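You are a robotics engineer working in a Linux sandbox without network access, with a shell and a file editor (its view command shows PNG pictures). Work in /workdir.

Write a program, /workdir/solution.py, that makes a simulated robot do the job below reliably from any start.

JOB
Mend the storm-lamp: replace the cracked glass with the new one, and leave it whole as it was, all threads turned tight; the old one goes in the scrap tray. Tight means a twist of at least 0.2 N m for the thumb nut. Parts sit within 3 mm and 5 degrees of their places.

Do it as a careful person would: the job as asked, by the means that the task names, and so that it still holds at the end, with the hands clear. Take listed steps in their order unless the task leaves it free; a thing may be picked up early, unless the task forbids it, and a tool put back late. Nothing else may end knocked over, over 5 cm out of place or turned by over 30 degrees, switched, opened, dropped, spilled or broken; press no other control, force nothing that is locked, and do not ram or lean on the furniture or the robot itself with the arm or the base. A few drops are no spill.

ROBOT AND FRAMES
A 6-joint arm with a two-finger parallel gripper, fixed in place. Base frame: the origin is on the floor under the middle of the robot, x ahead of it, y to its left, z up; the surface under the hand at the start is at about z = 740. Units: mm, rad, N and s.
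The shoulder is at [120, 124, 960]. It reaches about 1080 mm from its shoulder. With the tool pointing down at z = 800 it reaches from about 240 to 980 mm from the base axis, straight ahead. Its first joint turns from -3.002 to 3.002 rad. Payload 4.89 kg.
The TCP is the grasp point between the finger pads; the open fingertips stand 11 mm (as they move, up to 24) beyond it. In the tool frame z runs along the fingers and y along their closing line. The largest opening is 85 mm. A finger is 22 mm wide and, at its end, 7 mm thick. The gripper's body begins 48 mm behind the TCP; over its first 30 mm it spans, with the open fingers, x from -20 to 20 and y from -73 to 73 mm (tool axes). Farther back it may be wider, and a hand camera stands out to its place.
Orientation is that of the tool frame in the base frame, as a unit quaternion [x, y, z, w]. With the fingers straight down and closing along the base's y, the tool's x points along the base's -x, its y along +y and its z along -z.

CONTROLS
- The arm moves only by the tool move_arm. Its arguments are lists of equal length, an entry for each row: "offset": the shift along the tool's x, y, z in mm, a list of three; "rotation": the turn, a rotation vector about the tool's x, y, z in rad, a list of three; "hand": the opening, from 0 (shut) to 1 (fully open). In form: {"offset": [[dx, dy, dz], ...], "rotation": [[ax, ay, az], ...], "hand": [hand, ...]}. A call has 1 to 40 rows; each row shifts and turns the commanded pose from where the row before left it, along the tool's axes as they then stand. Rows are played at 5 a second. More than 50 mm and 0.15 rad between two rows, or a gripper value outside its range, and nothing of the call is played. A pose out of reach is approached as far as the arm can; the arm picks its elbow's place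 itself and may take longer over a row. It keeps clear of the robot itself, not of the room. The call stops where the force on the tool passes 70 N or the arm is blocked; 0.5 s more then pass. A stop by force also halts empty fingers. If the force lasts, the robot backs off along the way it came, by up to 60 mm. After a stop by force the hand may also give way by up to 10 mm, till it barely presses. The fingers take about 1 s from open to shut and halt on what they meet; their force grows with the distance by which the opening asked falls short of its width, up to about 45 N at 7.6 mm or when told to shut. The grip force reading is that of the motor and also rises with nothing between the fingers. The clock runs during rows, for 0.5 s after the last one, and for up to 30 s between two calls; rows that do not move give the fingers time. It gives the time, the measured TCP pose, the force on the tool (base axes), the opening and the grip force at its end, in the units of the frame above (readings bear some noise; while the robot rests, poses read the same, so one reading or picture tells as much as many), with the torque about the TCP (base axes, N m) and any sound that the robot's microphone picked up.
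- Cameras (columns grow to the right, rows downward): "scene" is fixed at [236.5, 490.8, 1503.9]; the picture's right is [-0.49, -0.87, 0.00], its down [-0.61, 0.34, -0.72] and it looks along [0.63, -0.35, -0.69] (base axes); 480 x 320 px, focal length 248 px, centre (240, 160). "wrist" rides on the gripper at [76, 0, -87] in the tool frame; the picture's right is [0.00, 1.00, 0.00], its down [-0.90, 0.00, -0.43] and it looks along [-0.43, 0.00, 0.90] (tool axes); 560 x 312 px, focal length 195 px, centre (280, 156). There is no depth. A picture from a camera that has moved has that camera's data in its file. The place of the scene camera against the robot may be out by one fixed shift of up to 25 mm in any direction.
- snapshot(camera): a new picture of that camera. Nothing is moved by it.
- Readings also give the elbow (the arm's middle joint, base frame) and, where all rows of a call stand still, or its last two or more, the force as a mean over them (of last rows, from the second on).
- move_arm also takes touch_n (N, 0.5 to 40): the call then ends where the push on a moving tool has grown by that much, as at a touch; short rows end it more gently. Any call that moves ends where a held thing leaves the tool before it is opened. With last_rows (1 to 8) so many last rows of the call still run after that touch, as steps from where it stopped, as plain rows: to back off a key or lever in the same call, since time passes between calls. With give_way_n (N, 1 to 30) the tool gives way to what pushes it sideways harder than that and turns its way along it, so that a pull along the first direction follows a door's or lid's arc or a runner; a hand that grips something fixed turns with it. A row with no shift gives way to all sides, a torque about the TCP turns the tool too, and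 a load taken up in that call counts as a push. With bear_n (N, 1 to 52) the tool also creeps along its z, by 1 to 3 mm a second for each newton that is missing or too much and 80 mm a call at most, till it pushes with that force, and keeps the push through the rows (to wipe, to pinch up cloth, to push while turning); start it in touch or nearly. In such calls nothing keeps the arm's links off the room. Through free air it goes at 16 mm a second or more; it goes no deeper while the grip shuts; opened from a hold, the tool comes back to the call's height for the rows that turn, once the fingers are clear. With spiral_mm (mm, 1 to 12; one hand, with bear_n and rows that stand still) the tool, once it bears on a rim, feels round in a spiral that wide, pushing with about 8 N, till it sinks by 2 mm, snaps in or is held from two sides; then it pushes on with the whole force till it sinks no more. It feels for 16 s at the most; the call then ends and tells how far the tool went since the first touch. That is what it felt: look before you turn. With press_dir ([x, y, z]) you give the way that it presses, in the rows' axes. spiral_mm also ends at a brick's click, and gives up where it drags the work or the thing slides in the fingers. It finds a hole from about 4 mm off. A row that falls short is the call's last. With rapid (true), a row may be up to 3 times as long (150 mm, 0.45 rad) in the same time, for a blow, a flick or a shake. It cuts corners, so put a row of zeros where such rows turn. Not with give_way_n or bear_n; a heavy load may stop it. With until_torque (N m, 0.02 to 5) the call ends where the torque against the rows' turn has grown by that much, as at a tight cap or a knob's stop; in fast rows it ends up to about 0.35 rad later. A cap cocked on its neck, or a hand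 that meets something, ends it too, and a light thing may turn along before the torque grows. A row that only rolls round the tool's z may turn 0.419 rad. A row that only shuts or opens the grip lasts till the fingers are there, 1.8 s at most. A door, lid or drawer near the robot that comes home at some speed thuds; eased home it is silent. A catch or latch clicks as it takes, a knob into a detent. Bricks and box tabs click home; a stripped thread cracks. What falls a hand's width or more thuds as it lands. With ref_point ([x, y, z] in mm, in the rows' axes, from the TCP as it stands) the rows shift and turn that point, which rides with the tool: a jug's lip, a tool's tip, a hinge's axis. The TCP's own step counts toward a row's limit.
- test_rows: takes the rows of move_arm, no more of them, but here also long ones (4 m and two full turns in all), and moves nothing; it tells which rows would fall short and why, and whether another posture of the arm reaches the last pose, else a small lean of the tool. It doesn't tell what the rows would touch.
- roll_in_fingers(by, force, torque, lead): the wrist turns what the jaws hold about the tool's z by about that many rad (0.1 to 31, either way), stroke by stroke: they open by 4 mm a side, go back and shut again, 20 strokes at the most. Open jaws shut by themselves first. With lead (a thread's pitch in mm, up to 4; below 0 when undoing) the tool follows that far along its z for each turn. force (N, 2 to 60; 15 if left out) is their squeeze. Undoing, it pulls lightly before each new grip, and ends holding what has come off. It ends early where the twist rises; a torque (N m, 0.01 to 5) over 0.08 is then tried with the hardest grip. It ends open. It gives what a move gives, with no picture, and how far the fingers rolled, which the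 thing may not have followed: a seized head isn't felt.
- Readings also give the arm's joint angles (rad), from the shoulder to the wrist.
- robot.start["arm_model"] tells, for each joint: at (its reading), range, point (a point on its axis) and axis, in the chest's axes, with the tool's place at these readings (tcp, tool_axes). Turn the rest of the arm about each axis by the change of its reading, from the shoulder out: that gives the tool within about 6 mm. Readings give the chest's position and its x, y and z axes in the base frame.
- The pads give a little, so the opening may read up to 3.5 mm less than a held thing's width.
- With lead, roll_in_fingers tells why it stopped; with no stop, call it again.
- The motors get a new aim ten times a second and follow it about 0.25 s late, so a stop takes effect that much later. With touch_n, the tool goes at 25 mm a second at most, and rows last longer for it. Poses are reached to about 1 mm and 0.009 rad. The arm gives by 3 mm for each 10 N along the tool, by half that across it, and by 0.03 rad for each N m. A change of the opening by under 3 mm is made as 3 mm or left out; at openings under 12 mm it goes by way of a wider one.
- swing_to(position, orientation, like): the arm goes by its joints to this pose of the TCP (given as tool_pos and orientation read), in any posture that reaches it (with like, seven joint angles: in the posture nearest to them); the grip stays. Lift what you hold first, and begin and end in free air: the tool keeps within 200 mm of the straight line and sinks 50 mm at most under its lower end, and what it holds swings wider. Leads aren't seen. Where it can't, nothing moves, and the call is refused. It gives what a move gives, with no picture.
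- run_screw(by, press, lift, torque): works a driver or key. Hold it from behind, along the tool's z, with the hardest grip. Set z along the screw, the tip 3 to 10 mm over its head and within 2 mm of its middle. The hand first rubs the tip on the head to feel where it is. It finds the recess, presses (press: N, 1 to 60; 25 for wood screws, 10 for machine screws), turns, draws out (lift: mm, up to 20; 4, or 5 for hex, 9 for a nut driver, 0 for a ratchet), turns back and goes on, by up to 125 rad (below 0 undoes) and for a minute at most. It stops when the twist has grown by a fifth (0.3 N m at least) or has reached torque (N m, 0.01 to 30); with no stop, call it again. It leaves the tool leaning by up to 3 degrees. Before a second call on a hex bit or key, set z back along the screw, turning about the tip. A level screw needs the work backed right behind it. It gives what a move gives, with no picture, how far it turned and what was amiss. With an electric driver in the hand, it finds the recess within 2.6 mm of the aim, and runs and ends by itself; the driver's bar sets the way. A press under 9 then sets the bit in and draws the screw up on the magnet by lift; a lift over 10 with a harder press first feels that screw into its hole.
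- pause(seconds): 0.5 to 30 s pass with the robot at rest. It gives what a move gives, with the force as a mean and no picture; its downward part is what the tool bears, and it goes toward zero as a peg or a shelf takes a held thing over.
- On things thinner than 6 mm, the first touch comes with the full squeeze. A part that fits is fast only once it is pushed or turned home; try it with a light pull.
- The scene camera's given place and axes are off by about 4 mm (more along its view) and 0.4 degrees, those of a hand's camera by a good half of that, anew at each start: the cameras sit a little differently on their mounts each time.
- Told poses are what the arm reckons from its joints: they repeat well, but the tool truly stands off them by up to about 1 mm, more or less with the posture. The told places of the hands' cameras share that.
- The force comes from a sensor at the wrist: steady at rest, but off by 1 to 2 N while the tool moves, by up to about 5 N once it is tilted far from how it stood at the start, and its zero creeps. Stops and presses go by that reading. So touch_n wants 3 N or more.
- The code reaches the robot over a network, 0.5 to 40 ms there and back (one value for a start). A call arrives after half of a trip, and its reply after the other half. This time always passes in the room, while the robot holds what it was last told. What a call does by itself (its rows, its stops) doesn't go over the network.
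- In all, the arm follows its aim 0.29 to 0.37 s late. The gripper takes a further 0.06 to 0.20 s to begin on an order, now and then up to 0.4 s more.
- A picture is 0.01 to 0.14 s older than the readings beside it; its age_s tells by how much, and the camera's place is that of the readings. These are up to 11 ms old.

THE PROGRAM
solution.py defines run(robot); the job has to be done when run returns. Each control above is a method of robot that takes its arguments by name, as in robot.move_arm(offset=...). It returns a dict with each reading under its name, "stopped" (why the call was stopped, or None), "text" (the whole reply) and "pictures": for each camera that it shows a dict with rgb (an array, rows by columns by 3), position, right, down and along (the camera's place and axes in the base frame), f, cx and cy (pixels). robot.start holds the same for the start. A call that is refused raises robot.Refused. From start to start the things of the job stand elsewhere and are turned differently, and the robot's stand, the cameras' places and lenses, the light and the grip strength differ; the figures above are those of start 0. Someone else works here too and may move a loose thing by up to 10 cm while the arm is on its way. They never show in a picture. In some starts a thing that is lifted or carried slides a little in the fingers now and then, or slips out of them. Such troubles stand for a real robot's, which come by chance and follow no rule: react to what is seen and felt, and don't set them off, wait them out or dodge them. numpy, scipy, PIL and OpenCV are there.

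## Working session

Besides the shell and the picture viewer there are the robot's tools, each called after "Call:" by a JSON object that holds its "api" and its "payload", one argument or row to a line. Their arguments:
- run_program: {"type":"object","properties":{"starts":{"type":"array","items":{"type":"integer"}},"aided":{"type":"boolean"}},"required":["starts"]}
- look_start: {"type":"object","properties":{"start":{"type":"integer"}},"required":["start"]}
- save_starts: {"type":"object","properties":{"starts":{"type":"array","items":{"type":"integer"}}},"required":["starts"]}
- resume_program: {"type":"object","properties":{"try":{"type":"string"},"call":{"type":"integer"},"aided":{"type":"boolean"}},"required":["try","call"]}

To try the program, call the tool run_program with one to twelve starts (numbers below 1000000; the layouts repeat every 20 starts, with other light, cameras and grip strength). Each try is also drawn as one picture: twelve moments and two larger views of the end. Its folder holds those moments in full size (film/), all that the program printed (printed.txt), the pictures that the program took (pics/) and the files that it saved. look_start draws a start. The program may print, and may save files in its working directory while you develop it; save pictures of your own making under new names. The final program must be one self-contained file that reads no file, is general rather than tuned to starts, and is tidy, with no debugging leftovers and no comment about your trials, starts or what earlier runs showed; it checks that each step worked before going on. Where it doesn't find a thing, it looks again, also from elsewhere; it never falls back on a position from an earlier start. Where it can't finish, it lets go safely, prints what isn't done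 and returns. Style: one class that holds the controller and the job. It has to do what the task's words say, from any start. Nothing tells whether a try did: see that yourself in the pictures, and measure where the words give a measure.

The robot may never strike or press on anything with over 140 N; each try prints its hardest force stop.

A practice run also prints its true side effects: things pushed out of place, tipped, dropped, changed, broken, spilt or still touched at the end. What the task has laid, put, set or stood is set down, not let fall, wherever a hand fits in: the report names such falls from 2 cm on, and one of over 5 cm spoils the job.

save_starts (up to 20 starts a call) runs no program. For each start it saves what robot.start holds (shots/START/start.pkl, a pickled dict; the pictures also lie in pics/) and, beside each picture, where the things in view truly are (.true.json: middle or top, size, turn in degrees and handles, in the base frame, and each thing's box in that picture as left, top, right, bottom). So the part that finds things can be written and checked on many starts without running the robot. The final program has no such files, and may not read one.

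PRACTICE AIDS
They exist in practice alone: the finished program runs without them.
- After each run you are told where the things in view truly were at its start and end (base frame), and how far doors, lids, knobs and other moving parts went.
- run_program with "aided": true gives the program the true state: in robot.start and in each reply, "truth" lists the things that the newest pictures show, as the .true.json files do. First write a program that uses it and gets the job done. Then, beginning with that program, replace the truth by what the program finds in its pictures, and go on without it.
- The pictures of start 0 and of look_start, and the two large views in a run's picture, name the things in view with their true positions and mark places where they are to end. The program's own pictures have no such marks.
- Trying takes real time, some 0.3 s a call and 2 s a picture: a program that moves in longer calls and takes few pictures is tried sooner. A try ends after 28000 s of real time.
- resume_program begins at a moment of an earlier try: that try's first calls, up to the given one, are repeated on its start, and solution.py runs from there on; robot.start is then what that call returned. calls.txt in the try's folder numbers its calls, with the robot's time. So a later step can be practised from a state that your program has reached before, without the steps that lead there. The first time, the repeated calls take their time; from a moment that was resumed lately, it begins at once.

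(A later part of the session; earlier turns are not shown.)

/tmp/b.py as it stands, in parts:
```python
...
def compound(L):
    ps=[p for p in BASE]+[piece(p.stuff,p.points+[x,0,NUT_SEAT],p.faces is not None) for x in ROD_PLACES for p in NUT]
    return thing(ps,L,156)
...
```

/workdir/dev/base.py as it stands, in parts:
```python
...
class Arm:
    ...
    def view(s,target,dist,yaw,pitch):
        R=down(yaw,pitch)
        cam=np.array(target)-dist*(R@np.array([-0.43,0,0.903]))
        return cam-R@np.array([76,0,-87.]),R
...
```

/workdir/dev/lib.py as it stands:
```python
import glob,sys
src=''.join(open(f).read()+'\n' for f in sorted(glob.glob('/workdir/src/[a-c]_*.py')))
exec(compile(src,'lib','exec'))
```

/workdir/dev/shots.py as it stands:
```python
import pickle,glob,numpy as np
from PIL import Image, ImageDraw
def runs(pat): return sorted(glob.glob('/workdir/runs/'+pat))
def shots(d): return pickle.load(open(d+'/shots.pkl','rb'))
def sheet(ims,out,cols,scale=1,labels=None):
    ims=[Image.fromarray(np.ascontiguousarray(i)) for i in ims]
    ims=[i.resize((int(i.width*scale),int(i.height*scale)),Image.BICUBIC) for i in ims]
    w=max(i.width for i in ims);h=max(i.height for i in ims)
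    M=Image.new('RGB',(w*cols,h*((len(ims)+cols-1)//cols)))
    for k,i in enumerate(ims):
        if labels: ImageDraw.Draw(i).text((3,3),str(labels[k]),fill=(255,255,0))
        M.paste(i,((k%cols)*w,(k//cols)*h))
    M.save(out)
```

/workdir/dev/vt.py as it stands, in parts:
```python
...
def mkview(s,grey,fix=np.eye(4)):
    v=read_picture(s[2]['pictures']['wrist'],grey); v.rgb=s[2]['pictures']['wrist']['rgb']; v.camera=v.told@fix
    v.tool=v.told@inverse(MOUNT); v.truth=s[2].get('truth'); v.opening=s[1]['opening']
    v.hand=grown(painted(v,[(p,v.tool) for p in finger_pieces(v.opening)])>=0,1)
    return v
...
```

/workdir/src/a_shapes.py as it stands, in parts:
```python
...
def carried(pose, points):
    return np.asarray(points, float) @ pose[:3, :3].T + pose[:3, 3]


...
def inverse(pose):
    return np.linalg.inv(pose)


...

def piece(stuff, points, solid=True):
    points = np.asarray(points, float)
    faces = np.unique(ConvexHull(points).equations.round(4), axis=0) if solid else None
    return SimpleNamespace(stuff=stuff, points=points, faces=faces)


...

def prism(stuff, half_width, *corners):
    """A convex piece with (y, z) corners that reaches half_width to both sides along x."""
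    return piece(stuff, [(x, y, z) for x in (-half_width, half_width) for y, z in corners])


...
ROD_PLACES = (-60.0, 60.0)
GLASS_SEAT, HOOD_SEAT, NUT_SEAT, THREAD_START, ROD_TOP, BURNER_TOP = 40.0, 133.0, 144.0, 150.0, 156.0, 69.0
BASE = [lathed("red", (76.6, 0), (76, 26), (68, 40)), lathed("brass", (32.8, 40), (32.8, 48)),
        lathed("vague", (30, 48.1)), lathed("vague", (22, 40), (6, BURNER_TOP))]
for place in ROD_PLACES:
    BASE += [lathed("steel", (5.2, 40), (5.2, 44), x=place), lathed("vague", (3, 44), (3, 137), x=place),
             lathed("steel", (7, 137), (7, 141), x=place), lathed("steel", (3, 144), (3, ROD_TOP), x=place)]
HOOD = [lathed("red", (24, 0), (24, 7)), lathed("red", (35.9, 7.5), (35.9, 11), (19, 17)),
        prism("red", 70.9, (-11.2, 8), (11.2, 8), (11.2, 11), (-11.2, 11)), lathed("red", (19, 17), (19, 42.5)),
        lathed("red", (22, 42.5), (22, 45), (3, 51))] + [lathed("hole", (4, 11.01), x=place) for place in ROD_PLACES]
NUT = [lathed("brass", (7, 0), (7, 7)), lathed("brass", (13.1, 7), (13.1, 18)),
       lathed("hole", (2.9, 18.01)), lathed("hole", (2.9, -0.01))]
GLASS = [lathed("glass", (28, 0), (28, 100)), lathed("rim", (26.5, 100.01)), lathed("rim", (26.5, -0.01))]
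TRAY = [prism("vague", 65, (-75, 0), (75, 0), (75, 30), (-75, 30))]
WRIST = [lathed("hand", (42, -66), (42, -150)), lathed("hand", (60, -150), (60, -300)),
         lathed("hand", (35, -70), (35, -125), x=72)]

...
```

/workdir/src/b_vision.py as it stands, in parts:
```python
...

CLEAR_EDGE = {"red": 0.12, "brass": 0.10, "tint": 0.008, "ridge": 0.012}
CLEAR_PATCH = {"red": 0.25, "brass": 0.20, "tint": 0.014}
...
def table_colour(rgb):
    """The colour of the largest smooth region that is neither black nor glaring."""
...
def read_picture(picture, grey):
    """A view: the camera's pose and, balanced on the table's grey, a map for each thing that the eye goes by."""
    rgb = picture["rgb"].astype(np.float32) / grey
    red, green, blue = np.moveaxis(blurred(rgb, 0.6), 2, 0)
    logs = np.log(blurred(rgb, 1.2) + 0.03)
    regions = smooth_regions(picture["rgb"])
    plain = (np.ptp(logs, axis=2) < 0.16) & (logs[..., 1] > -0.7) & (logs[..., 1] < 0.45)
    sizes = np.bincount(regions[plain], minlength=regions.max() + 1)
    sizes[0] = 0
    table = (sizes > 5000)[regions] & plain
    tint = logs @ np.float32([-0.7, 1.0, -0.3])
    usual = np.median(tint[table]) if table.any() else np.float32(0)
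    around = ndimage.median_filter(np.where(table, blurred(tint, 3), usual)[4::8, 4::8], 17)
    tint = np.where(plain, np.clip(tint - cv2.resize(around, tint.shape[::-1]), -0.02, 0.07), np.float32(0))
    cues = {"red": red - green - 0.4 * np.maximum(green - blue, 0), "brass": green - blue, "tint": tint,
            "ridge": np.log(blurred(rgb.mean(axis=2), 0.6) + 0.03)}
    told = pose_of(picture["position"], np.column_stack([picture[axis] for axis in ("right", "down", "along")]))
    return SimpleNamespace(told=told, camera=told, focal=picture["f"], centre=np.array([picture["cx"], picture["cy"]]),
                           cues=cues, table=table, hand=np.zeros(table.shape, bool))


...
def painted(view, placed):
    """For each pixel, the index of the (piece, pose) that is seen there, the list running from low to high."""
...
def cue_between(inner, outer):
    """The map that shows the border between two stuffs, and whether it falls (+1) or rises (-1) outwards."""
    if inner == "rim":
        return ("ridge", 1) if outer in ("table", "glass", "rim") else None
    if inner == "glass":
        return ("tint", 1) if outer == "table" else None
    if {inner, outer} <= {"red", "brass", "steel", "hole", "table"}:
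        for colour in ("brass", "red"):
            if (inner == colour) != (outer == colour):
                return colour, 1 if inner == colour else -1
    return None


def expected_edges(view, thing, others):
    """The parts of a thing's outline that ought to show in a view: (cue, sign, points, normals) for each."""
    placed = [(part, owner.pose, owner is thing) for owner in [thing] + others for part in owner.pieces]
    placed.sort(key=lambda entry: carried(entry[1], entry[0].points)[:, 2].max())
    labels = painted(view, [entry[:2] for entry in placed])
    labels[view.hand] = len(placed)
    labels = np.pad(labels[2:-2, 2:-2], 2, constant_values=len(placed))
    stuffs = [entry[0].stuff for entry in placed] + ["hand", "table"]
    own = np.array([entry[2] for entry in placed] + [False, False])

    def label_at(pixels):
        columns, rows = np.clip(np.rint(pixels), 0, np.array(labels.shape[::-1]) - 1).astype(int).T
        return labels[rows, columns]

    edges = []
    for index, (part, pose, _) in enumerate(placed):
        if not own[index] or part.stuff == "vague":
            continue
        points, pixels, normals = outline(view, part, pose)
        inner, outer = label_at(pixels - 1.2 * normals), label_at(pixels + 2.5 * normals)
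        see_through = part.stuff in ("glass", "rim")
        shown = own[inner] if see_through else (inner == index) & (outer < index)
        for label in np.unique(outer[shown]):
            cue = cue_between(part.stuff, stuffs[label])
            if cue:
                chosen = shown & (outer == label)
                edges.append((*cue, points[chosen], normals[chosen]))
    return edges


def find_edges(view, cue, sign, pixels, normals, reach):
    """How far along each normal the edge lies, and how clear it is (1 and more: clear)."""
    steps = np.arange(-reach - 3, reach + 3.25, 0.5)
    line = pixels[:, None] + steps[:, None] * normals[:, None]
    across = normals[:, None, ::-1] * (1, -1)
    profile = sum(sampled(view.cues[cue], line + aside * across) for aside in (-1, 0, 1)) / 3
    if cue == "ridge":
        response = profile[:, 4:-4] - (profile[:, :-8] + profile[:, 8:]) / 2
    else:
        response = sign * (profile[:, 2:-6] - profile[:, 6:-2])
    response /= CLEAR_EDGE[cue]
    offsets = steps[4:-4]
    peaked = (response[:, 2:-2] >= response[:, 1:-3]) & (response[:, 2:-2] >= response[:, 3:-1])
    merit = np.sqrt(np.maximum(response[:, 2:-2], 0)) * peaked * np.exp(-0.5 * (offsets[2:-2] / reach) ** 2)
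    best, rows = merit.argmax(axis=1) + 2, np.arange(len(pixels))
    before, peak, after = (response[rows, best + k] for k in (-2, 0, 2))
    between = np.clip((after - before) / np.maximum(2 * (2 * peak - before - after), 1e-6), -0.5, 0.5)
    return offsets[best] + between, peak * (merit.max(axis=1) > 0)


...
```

View /tmp/m.png

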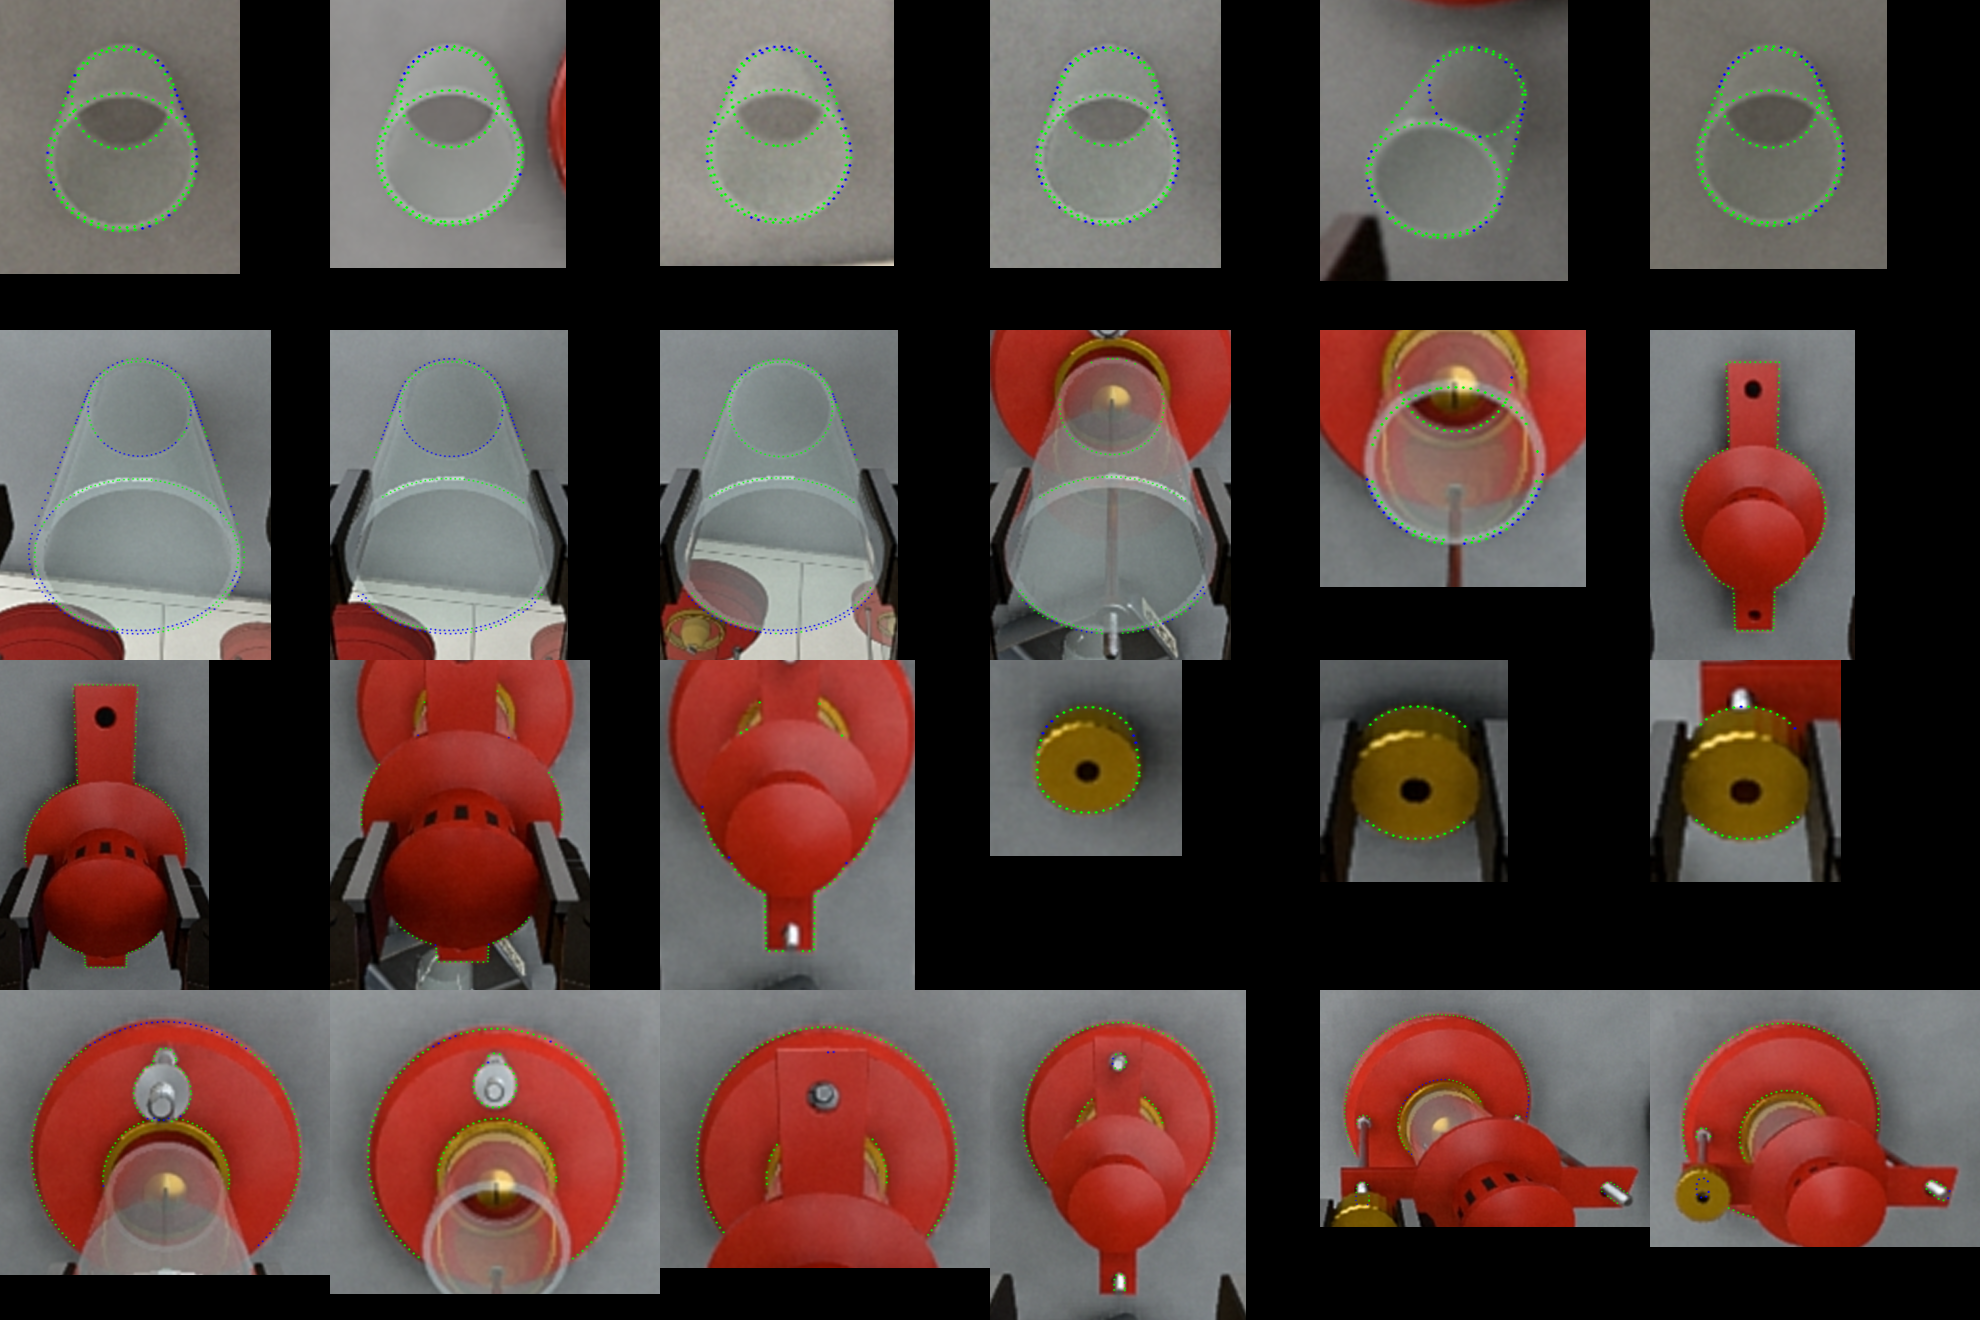

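```bash
cd /workdir; cat > /tmp/c.py <<'E'
import sys; sys.path.insert(0,'dev')
from vt import *
S=shots('runs/006_start0'); grey=table_colour(S[0][2]['pictures']['wrist']['rgb'])
ims=[]
for k in (1,4):
    v=mkview(S[k],grey); c=lambda a:a[100:280,210:350]
    g=lambda a:np.repeat(np.clip(a,0,255).astype(np.uint8)[...,None],3,2)
    l=v.cues['ridge']; ims+=[g(c(l-np.median(c(l)))*700+110),g(c(v.cues['tint'])*3000+60)]
sheet(ims,'/tmp/m.png',4,3.3)
E
python3 /tmp/c.py
```

```text
(no output)
```

View /tmp/m.png

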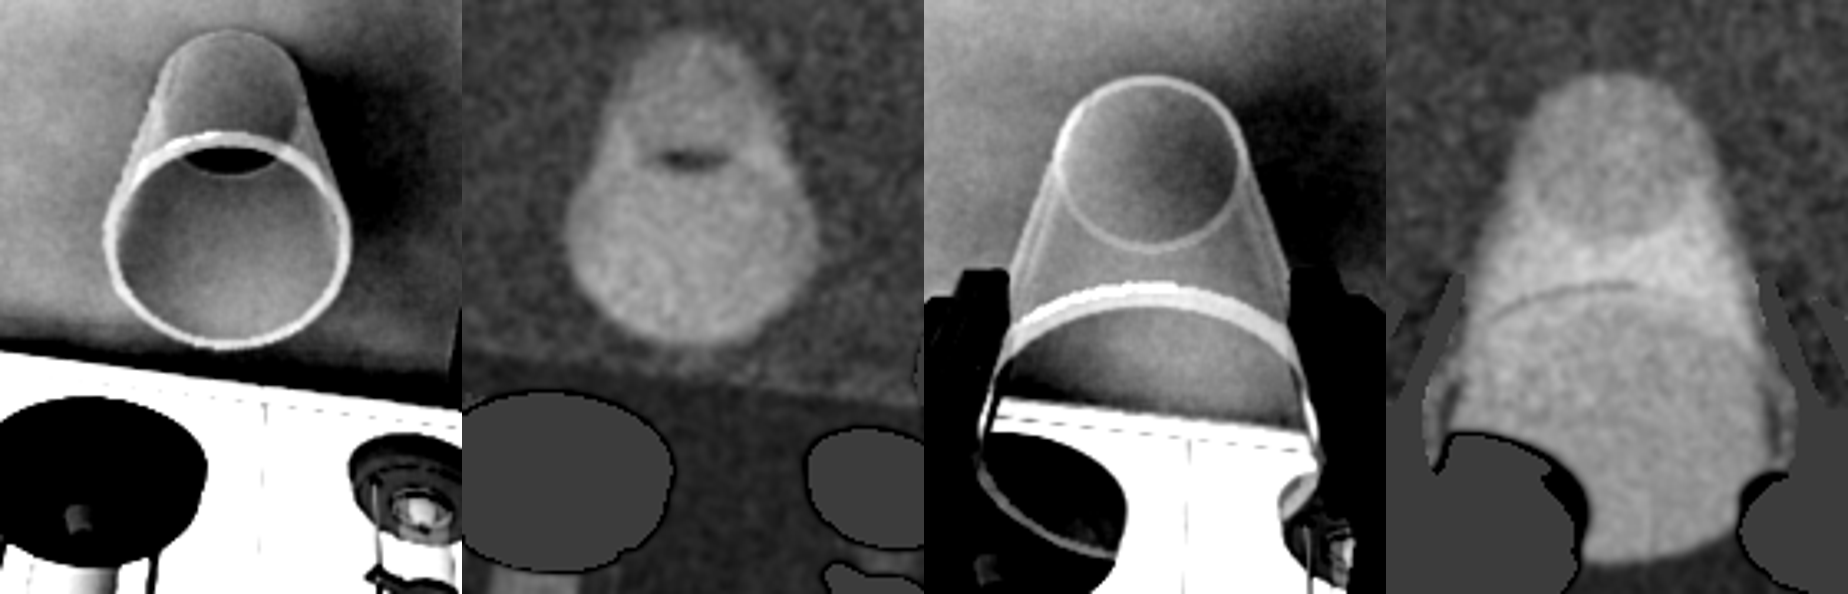

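```bash
cd /workdir; python3 - <<'E'
s=open('src/a_shapes.py').read()
a=s.index('def piece('); b=s.index('def prism(')
s=s[:a]+'''def piece(stuff, points):
    points = np.asarray(points, float)
    return SimpleNamespace(stuff=stuff, points=points, faces=np.unique(ConvexHull(points).equations.round(4), axis=0))


def ring(radius, height, x, sides):
    angles = np.arange(sides) * 2 * np.pi / sides
    return np.c_[x + radius * np.cos(angles), radius * np.sin(angles), np.full(sides, height)]


def lathed(stuff, *profile, x=0.0):
    """A convex round piece through (radius, height) pairs."""
    sides = 48 if profile[0][0] > 20 else 24
    return piece(stuff, np.vstack([ring(radius, height, x, sides) for radius, height in profile]))


def mark(stuff, radius, height, x=0.0, facing=0):
    """A circle on the piece listed before it, seen from above (facing 1), from below (-1) or from both sides."""
    return SimpleNamespace(stuff=stuff, points=ring(radius, height, x, 48), faces=None, facing=facing)


'''+s[b:]
a=s.index('BASE = ['); b=s.index('TRAY = [')
s=s[:a]+'''BASE = [lathed("red", (76.6, 0), (76, 26), (68, 40)), lathed("brass", (32.8, 40), (32.8, 48)),
        mark("vague", 30, 48), lathed("vague", (22, 40), (6, BURNER_TOP))]
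for place in ROD_PLACES:
    BASE += [lathed("steel", (5.2, 40), (5.2, 44), x=place), lathed("vague", (3, 44), (3, 137), x=place),
             lathed("steel", (7, 137), (7, 141), x=place), lathed("steel", (3, 144), (3, ROD_TOP), x=place)]
HOOD = [lathed("red", (24, 0), (24, 7)), lathed("red", (35.9, 7.5), (35.9, 11), (19, 17)),
        prism("red", 70.9, (-11.2, 8), (11.2, 8), (11.2, 11), (-11.2, 11)),
        *[mark("hole", 3.8, 9.5, x=place) for place in ROD_PLACES],
        lathed("red", (19, 17), (19, 42.5)), lathed("red", (22, 42.5), (22, 45), (3, 51))]
NUT = [lathed("brass", (7, 0), (7, 7)), mark("hole", 2.9, 0, facing=-1),
       lathed("brass", (13.1, 7), (13.1, 18)), mark("hole", 2.9, 18, facing=1)]
GLASS = [lathed("glass", (28, 0), (28, 100)),
         *[mark(stuff, radius, height) for height in (0, 100) for stuff, radius in (("rim", 28), ("mouth", 25))]]
'''+s[b:]
open('src/a_shapes.py','w').write(s)
s=open('src/b_vision.py').read()
s=s.replace('"ridge": 0.012','"light": 0.014').replace('"ridge": np.log','"light": np.log')
s=s.replace('''    if inner == "rim":
        return ("ridge", 1) if outer in ("table", "glass", "rim") else None
''','''    if inner in ("rim", "mouth"):
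        return ("light", 1 if inner == "rim" else -1) if outer != "hand" else None
''')
a=s.index('def expected_edges'); b=s.index('    labels = painted(view, [entry[:2]')
s=s[:a]+'''def stacked(view, things):
    """(piece, pose, thing) for all that a view from above may show, from low to high."""
    placed = []
    for thing in things:
        eye = carried(inverse(thing.pose), view.camera[:3, 3])
        for part in thing.pieces:
            if part.faces is not None:
                top = carried(thing.pose, part.points)[:, 2].max()
            if part.faces is not None or part.facing * (eye[2] - part.points[0, 2]) >= 0:
                placed.append((top, len(placed), (part, thing.pose, thing)))
    return [entry for _, _, entry in sorted(placed)]


def expected_edges(view, thing, others):
    """The parts of a thing's outline that ought to show in a view: (cue, sign, points, normals) for each."""
    placed = stacked(view, [thing] + others)
'''+s[b:]
s=s.replace("own = np.array([entry[2] for entry in placed]","own = np.array([entry[2] is thing for entry in placed]").replace('part.stuff in ("glass", "rim")','part.stuff in ("glass", "rim", "mouth")')
s=s.replace('''    steps = np.arange(-reach - 3, reach + 3.25, 0.5)''','''    steps = np.arange(-reach - 2, reach + 2.25, 0.5)''')
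a=s.index('    if cue == "ridge":'); b=s.index('    peaked =')
s=s[:a]+'''    response, offsets = sign * (profile[:, :-4] - profile[:, 4:]) / CLEAR_EDGE[cue], steps[2:-2]
'''+s[b:]
open('src/b_vision.py','w').write(s)
s=open('/tmp/b.py').read()
s=s.replace("[piece(p.stuff,p.points+[x,0,NUT_SEAT],p.faces is not None) for","[SimpleNamespace(**{**vars(p),'points':p.points+[x,0,NUT_SEAT]}) for")
open('/tmp/b.py','w').write(s)
E
python3 /tmp/b.py
```

```text
_start1 0.91 [ 0.66  0.53 -0.12  0.66 -1.86  0.56 -0.4   1.46  0.75  0.7   0.08  0.78  1.44  0.13 -0.97  0.3 ]
start11 0.93 [ 0.69 -0.61  0.19  0.7  -3.49  0.12  0.14  1.67  0.79 -0.85  0.32  0.79 -0.2   0.28 -1.14  0.23]
start13 0.90 [ 0.66 -0.32  1.21  0.64 -1.14  1.24  3.03  0.34  0.68  0.53  0.99  0.69  0.88  1.14  0.09  0.37]
start14 0.93 [ 0.73 -0.67 -0.27  0.71 -0.16  0.06 -1.44  0.35  0.7  -0.03 -0.36  0.71  0.93 -0.38 -1.32  0.38]
start15 0.89 [0.62 0.49 1.1  0.63 0.14 1.2  1.73 0.38 0.65 1.15 0.18 0.65 0.6  0.34 2.42 1.02]
start17 0.92 [ 0.7  -0.1  -0.8   0.7  -2.42 -0.64  0.68  1.32  0.76  0.4  -0.95  0.74  0.87 -0.72 -0.46  0.33]
start19 0.92 [ 0.66  1.25  1.12  0.67 -2.48  0.69 -0.71  2.2   0.77  1.23  1.03  0.77  2.07  1.25 -1.19  0.34]
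_start3 0.92 [ 0.71 -0.45 -0.23  0.7  -0.16 -0.11 -1.16  0.18  0.78 -0.39  0.01  0.78  0.43  0.06 -1.21  0.31]
_start4 0.93 [ 0.77 -0.53  0.24  0.72  0.1   0.44 -2.2   0.33  0.81 -0.47  0.12  0.85  0.31  0.27 -1.27  0.26]
_start5 0.91 [ 0.7   0.41  0.19  0.69  0.    0.52 -0.63  0.34  0.76  0.63  0.24  0.77  1.19  0.45 -0.75  0.26]
_start7 0.92 [ 0.7  -0.47  0.32  0.71 -0.85  0.46  2.3   0.18  0.73 -0.01  0.23  0.73  0.35  0.36 -0.65  0.18]
_start9 0.92 [ 0.76 -0.26 -0.43  0.76 -0.37  0.04 -0.34  0.31  0.81  0.11 -0.47  0.81  0.81 -0.42 -0.65  0.34]
start0 0.7731601731601732 [ 0.43 -1.83  1.98] [649.78 209.19 740.41]
2 new glass q 0.62 [-0.01 -0.63  0.17] lean 0.8 0 yaw 3.0 in hand [-0.86 -0.95 85.31]
3 new glass q 0.54 [-1.51 -1.28  1.06] lean 0.4 0 yaw 3.0 in hand [ 1.28 -0.23 84.66]
4 new glass q 0.73 [-0.98 -0.47  0.87] lean 0.4 0 yaw 3.0 in hand [ 0.81 -0.48 85.04]
5 new glass q 0.86 [ 0.15 -1.62  1.31] lean 0.2 0 yaw 3.0 in hand [ 1.04 -0.6  84.91]
6 new glass q 0.71 [-0.25  0.36 -0.28] lean 1.7 0 yaw 3.0 in hand [ -2.71  -0.42 180.29]
7 storm-lamp hood q 0.97 [ 0.14 -1.57  1.4 ] lean 0.3 0 yaw 0.1 in hand [  1.51   0.33 109.87]
9 storm-lamp hood q 1.00 [ 0.23 -1.64  0.16] lean 0.2 0 yaw 0.1 in hand [ 1.26 -0.65 42.77]
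10 storm-lamp hood q 0.91 [ 0.87 -1.38  0.67] lean 0.6 1 yaw -0.1 in hand [ 1.08 -0.52 42.77]
12 storm-lamp hood q 0.95 [ 0.71 -0.49 -0.69] lean 0.3 0 yaw 0.0 in hand [  0.27  -0.24 127.39]
13 thumb nut q 0.94 [ 0.16 -0.54 -0.87] lean 2.3 0 yaw 3.0 in hand [-0.71 -0.14 61.67]
14 thumb nut q 1.00 [-0.46 -1.13  0.62] lean 2.0 1 yaw 3.0 in hand [ 1.24 -0.1  27.88]
15 thumb nut q 0.95 [-0.51 -1.07 -0.01] lean 1.9 1 yaw 3.0 in hand [ 1.5  -0.44 28.  ]
base 5 0.79 [650.04 208.93] 90.53
base 6 0.96 [649.57 208.72] 90.65
base 10 0.97 [649.87 208.06] 87.8
base 12 0.98 [649.82 208.22] 90.1
base 15 0.84 [649.22 208.95] 89.84
base 20 0.90 [649.65 208.82] 89.99
```

```bash
cd /workdir && ls -la . src dev && cat src/a_shapes.py
```

```text
.:
total 40
drwxr-xr-x  8 agent agent 4096 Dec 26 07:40 .
drwxr-xr-x 22 root  root  4096 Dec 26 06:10 ..
drwxr-xr-x  2 agent agent 4096 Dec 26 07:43 dev
drwxr-xr-x  2 agent agent 4096 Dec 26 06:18 pics
drwxr-xr-x 22 agent agent 4096 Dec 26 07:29 runs
drwxr-xr-x 22 agent agent 4096 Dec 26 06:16 shots
-rw-r--r--  1 agent agent 4203 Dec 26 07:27 solution.py
drwxr-xr-x  2 agent agent 4096 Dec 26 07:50 src
drwxr-xr-x  3 agent agent 4096 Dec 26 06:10 start0

dev:
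total 36
drwxr-xr-x 2 agent agent 4096 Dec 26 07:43 .
drwxr-xr-x 8 agent agent 4096 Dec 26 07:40 ..
-rw-r--r-- 1 agent agent 3147 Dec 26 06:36 base.py
-rw-r--r-- 1 agent agent 3736 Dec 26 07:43 dims.py
-rw-r--r-- 1 agent agent  619 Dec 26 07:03 geo.py
-rw-r--r-- 1 agent agent  135 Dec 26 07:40 lib.py
-rw-r--r-- 1 agent agent  803 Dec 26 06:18 mont.py
-rw-r--r-- 1 agent agent  676 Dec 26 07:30 shots.py
-rw-r--r-- 1 agent agent 1372 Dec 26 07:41 vt.py

src:
total 32
drwxr-xr-x 2 agent agent  4096 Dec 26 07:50 .
drwxr-xr-x 8 agent agent  4096 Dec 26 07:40 ..
-rw-r--r-- 1 agent agent  7161 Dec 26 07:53 a_shapes.py
-rw-r--r-- 1 agent agent 14195 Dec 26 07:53 b_vision.py
"""Mend a storm-lamp: take it apart, scrap the cracked glass, fit the new one, and screw it together again.

Units are mm, rad and N. A pose is a 4 x 4 matrix in the base frame. Every part is modelled as a few convex
pieces; the same models are fitted to the hand camera's pictures and keep the hand clear of the parts.
"""
from types import SimpleNamespace

import cv2
import numpy as np
from scipy import ndimage
from scipy.spatial import ConvexHull
from scipy.spatial.transform import Rotation

UP = np.array([0.0, 0.0, 1.0])
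TABLE = 740.0
FULLY_OPEN = 85.0
ROOMY, GRID = 32.0, 4.0


# ------------------------------------------------------------------ poses

def pose_of(position=(0, 0, 0), turn=np.eye(3)):
    pose = np.eye(4)
    pose[:3, :3], pose[:3, 3] = turn, position
    return pose


def spin(x=0.0, y=0.0, z=0.0):
    return Rotation.from_rotvec([x, y, z]).as_matrix()


def turn_between(start, end):
    """Rotation vector, in the base frame, that takes one pose's axes to another's."""
    return Rotation.from_matrix(end[:3, :3] @ start[:3, :3].T).as_rotvec()


def carried(pose, points):
    return np.asarray(points, float) @ pose[:3, :3].T + pose[:3, 3]


def shifted(pose, shift):
    return pose_of(pose[:3, 3] + shift, pose[:3, :3])


def turned(pose, turn, pivot):
    return pose_of(pivot + turn @ (pose[:3, 3] - pivot), turn @ pose[:3, :3])


def inverse(pose):
    return np.linalg.inv(pose)


def heading(pose):
    return np.arctan2(pose[1, 0], pose[0, 0])


def lean(pose):
    """Angle between a part's own axis and the vertical."""
    return np.arccos(np.clip(pose[2, 2], -1, 1))


def pointing_down(yaw=0.0, pitch=0.0):
    """Tool axes with the fingers down; at yaw 0 the camera faces ahead, and pitch raises the camera's side."""
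    return spin(z=yaw) @ spin(y=pitch) @ np.diag([-1.0, 1.0, -1.0])


# ------------------------------------------------------------------ models

def piece(stuff, points):
    points = np.asarray(points, float)
    return SimpleNamespace(stuff=stuff, points=points, faces=np.unique(ConvexHull(points).equations.round(4), axis=0))


def ring(radius, height, x, sides):
    angles = np.arange(sides) * 2 * np.pi / sides
    return np.c_[x + radius * np.cos(angles), radius * np.sin(angles), np.full(sides, height)]


def lathed(stuff, *profile, x=0.0):
    """A convex round piece through (radius, height) pairs."""
    sides = 48 if profile[0][0] > 20 else 24
    return piece(stuff, np.vstack([ring(radius, height, x, sides) for radius, height in profile]))


def mark(stuff, radius, height, x=0.0, facing=0):
    """A circle on the piece listed before it, seen from above (facing 1), from below (-1) or from both sides."""
    return SimpleNamespace(stuff=stuff, points=ring(radius, height, x, 48), faces=None, facing=facing)


def prism(stuff, half_width, *corners):
    """A convex piece with (y, z) corners that reaches half_width to both sides along x."""
    return piece(stuff, [(x, y, z) for x in (-half_width, half_width) for y, z in corners])


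def distance_outside(pieces, points):
    return np.min([(points @ part.faces[:, :3].T + part.faces[:, 3]).max(axis=-1)
                   for part in pieces if part.faces is not None], axis=0)


def skin_of(pieces, spacing):
    """Points spread over the surface of some pieces."""
    found = []
    for part in pieces:
        if part.faces is not None:
            low, high = part.points.min(axis=0), part.points.max(axis=0)
            axes = [np.linspace(a, b, int((b - a) / spacing) + 2) for a, b in zip(low, high)]
            grid = np.stack(np.meshgrid(*axes), axis=-1).reshape(-1, 3)
            depth = distance_outside([part], grid)
            found += [grid[(depth < 0.1) & (depth > -0.6 * spacing)], part.points[::1 + len(part.points) // 24]]
    return np.vstack(found)


def make_thing(name, pieces, **traits):
    """A thing on the table, with its surface points and a grid of distances from it."""
    corners = np.vstack([part.points for part in pieces])
    low, high = corners.min(axis=0) - ROOMY, corners.max(axis=0) + ROOMY
    grid = np.stack(np.meshgrid(*[np.arange(a, b + GRID, GRID) for a, b in zip(low, high)], indexing="ij"), axis=-1)
    return SimpleNamespace(name=name, pieces=pieces, height=corners[:, 2].max(), skin=skin_of(pieces, 10),
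                           radius=np.hypot(corners[:, 0], corners[:, 1]).max(), corner=low,
                           field=np.array([distance_outside(pieces, slab) for slab in grid]),
                           pose=None, seat=None, fallen=False, **traits)


def distance_to(thing, points):
    cells = (carried(inverse(thing.pose), points) - thing.corner) / GRID
    return ndimage.map_coordinates(thing.field, cells.T, order=1, cval=ROOMY)


def middle_of(thing):
    return carried(thing.pose, [0, 0, thing.height / 2])


# Each part has its origin in the middle of its foot; the lamp's x runs through both rods, the hood's along its arms.
ROD_PLACES = (-60.0, 60.0)
GLASS_SEAT, HOOD_SEAT, NUT_SEAT, THREAD_START, ROD_TOP, BURNER_TOP = 40.0, 133.0, 144.0, 150.0, 156.0, 69.0
BASE = [lathed("red", (76.6, 0), (76, 26), (68, 40)), lathed("brass", (32.8, 40), (32.8, 48)),
        mark("vague", 30, 48), lathed("vague", (22, 40), (6, BURNER_TOP))]
for place in ROD_PLACES:
    BASE += [lathed("steel", (5.2, 40), (5.2, 44), x=place), lathed("vague", (3, 44), (3, 137), x=place),
             lathed("steel", (7, 137), (7, 141), x=place), lathed("steel", (3, 144), (3, ROD_TOP), x=place)]
HOOD = [lathed("red", (24, 0), (24, 7)), lathed("red", (35.9, 7.5), (35.9, 11), (19, 17)),
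        prism("red", 70.9, (-11.2, 8), (11.2, 8), (11.2, 11), (-11.2, 11)),
        *[mark("hole", 3.8, 9.5, x=place) for place in ROD_PLACES],
        lathed("red", (19, 17), (19, 42.5)), lathed("red", (22, 42.5), (22, 45), (3, 51))]
NUT = [lathed("brass", (7, 0), (7, 7)), mark("hole", 2.9, 0, facing=-1),
       lathed("brass", (13.1, 7), (13.1, 18)), mark("hole", 2.9, 18, facing=1)]
GLASS = [lathed("glass", (28, 0), (28, 100)),
         *[mark(stuff, radius, height) for height in (0, 100) for stuff, radius in (("rim", 28), ("mouth", 25))]]
TRAY = [prism("vague", 65, (-75, 0), (75, 0), (75, 30), (-75, 30))]
WRIST = [lathed("hand", (42, -66), (42, -150)), lathed("hand", (60, -150), (60, -300)),
         lathed("hand", (35, -70), (35, -125), x=72)]


def finger_reach(opening):
    """How far the fingertips stand beyond the TCP."""
    return np.interp(opening, [0, 27, 40, 56, 70, 85], [23.7, 23.5, 22.1, 19.6, 16.0, 10.7])


def finger_pieces(opening):
    gap, tip = opening / 2, finger_reach(opening)
    outlines = [(11, (gap, tip), (gap + 7.5, tip), (gap + 7.5, tip - 38), (gap, tip - 38)),
                (7, (gap + 7, tip - 2), (gap + 13, tip - 6), (gap + 14, tip - 42), (gap + 7, tip - 42)),
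                (19, (gap + 5, tip - 43), (gap + 12, tip - 40), (gap + 30, tip - 48), (gap + 32, tip - 60),
                 (50, -76), (12, -76))]
    return [prism("hand", half_width, *[(side * y, z) for y, z in corners])
            for side in (-1, 1) for half_width, *corners in outlines] + [
        prism("hand", 20, (-20, -63), (20, -63), (20, -76), (-20, -76))]
```

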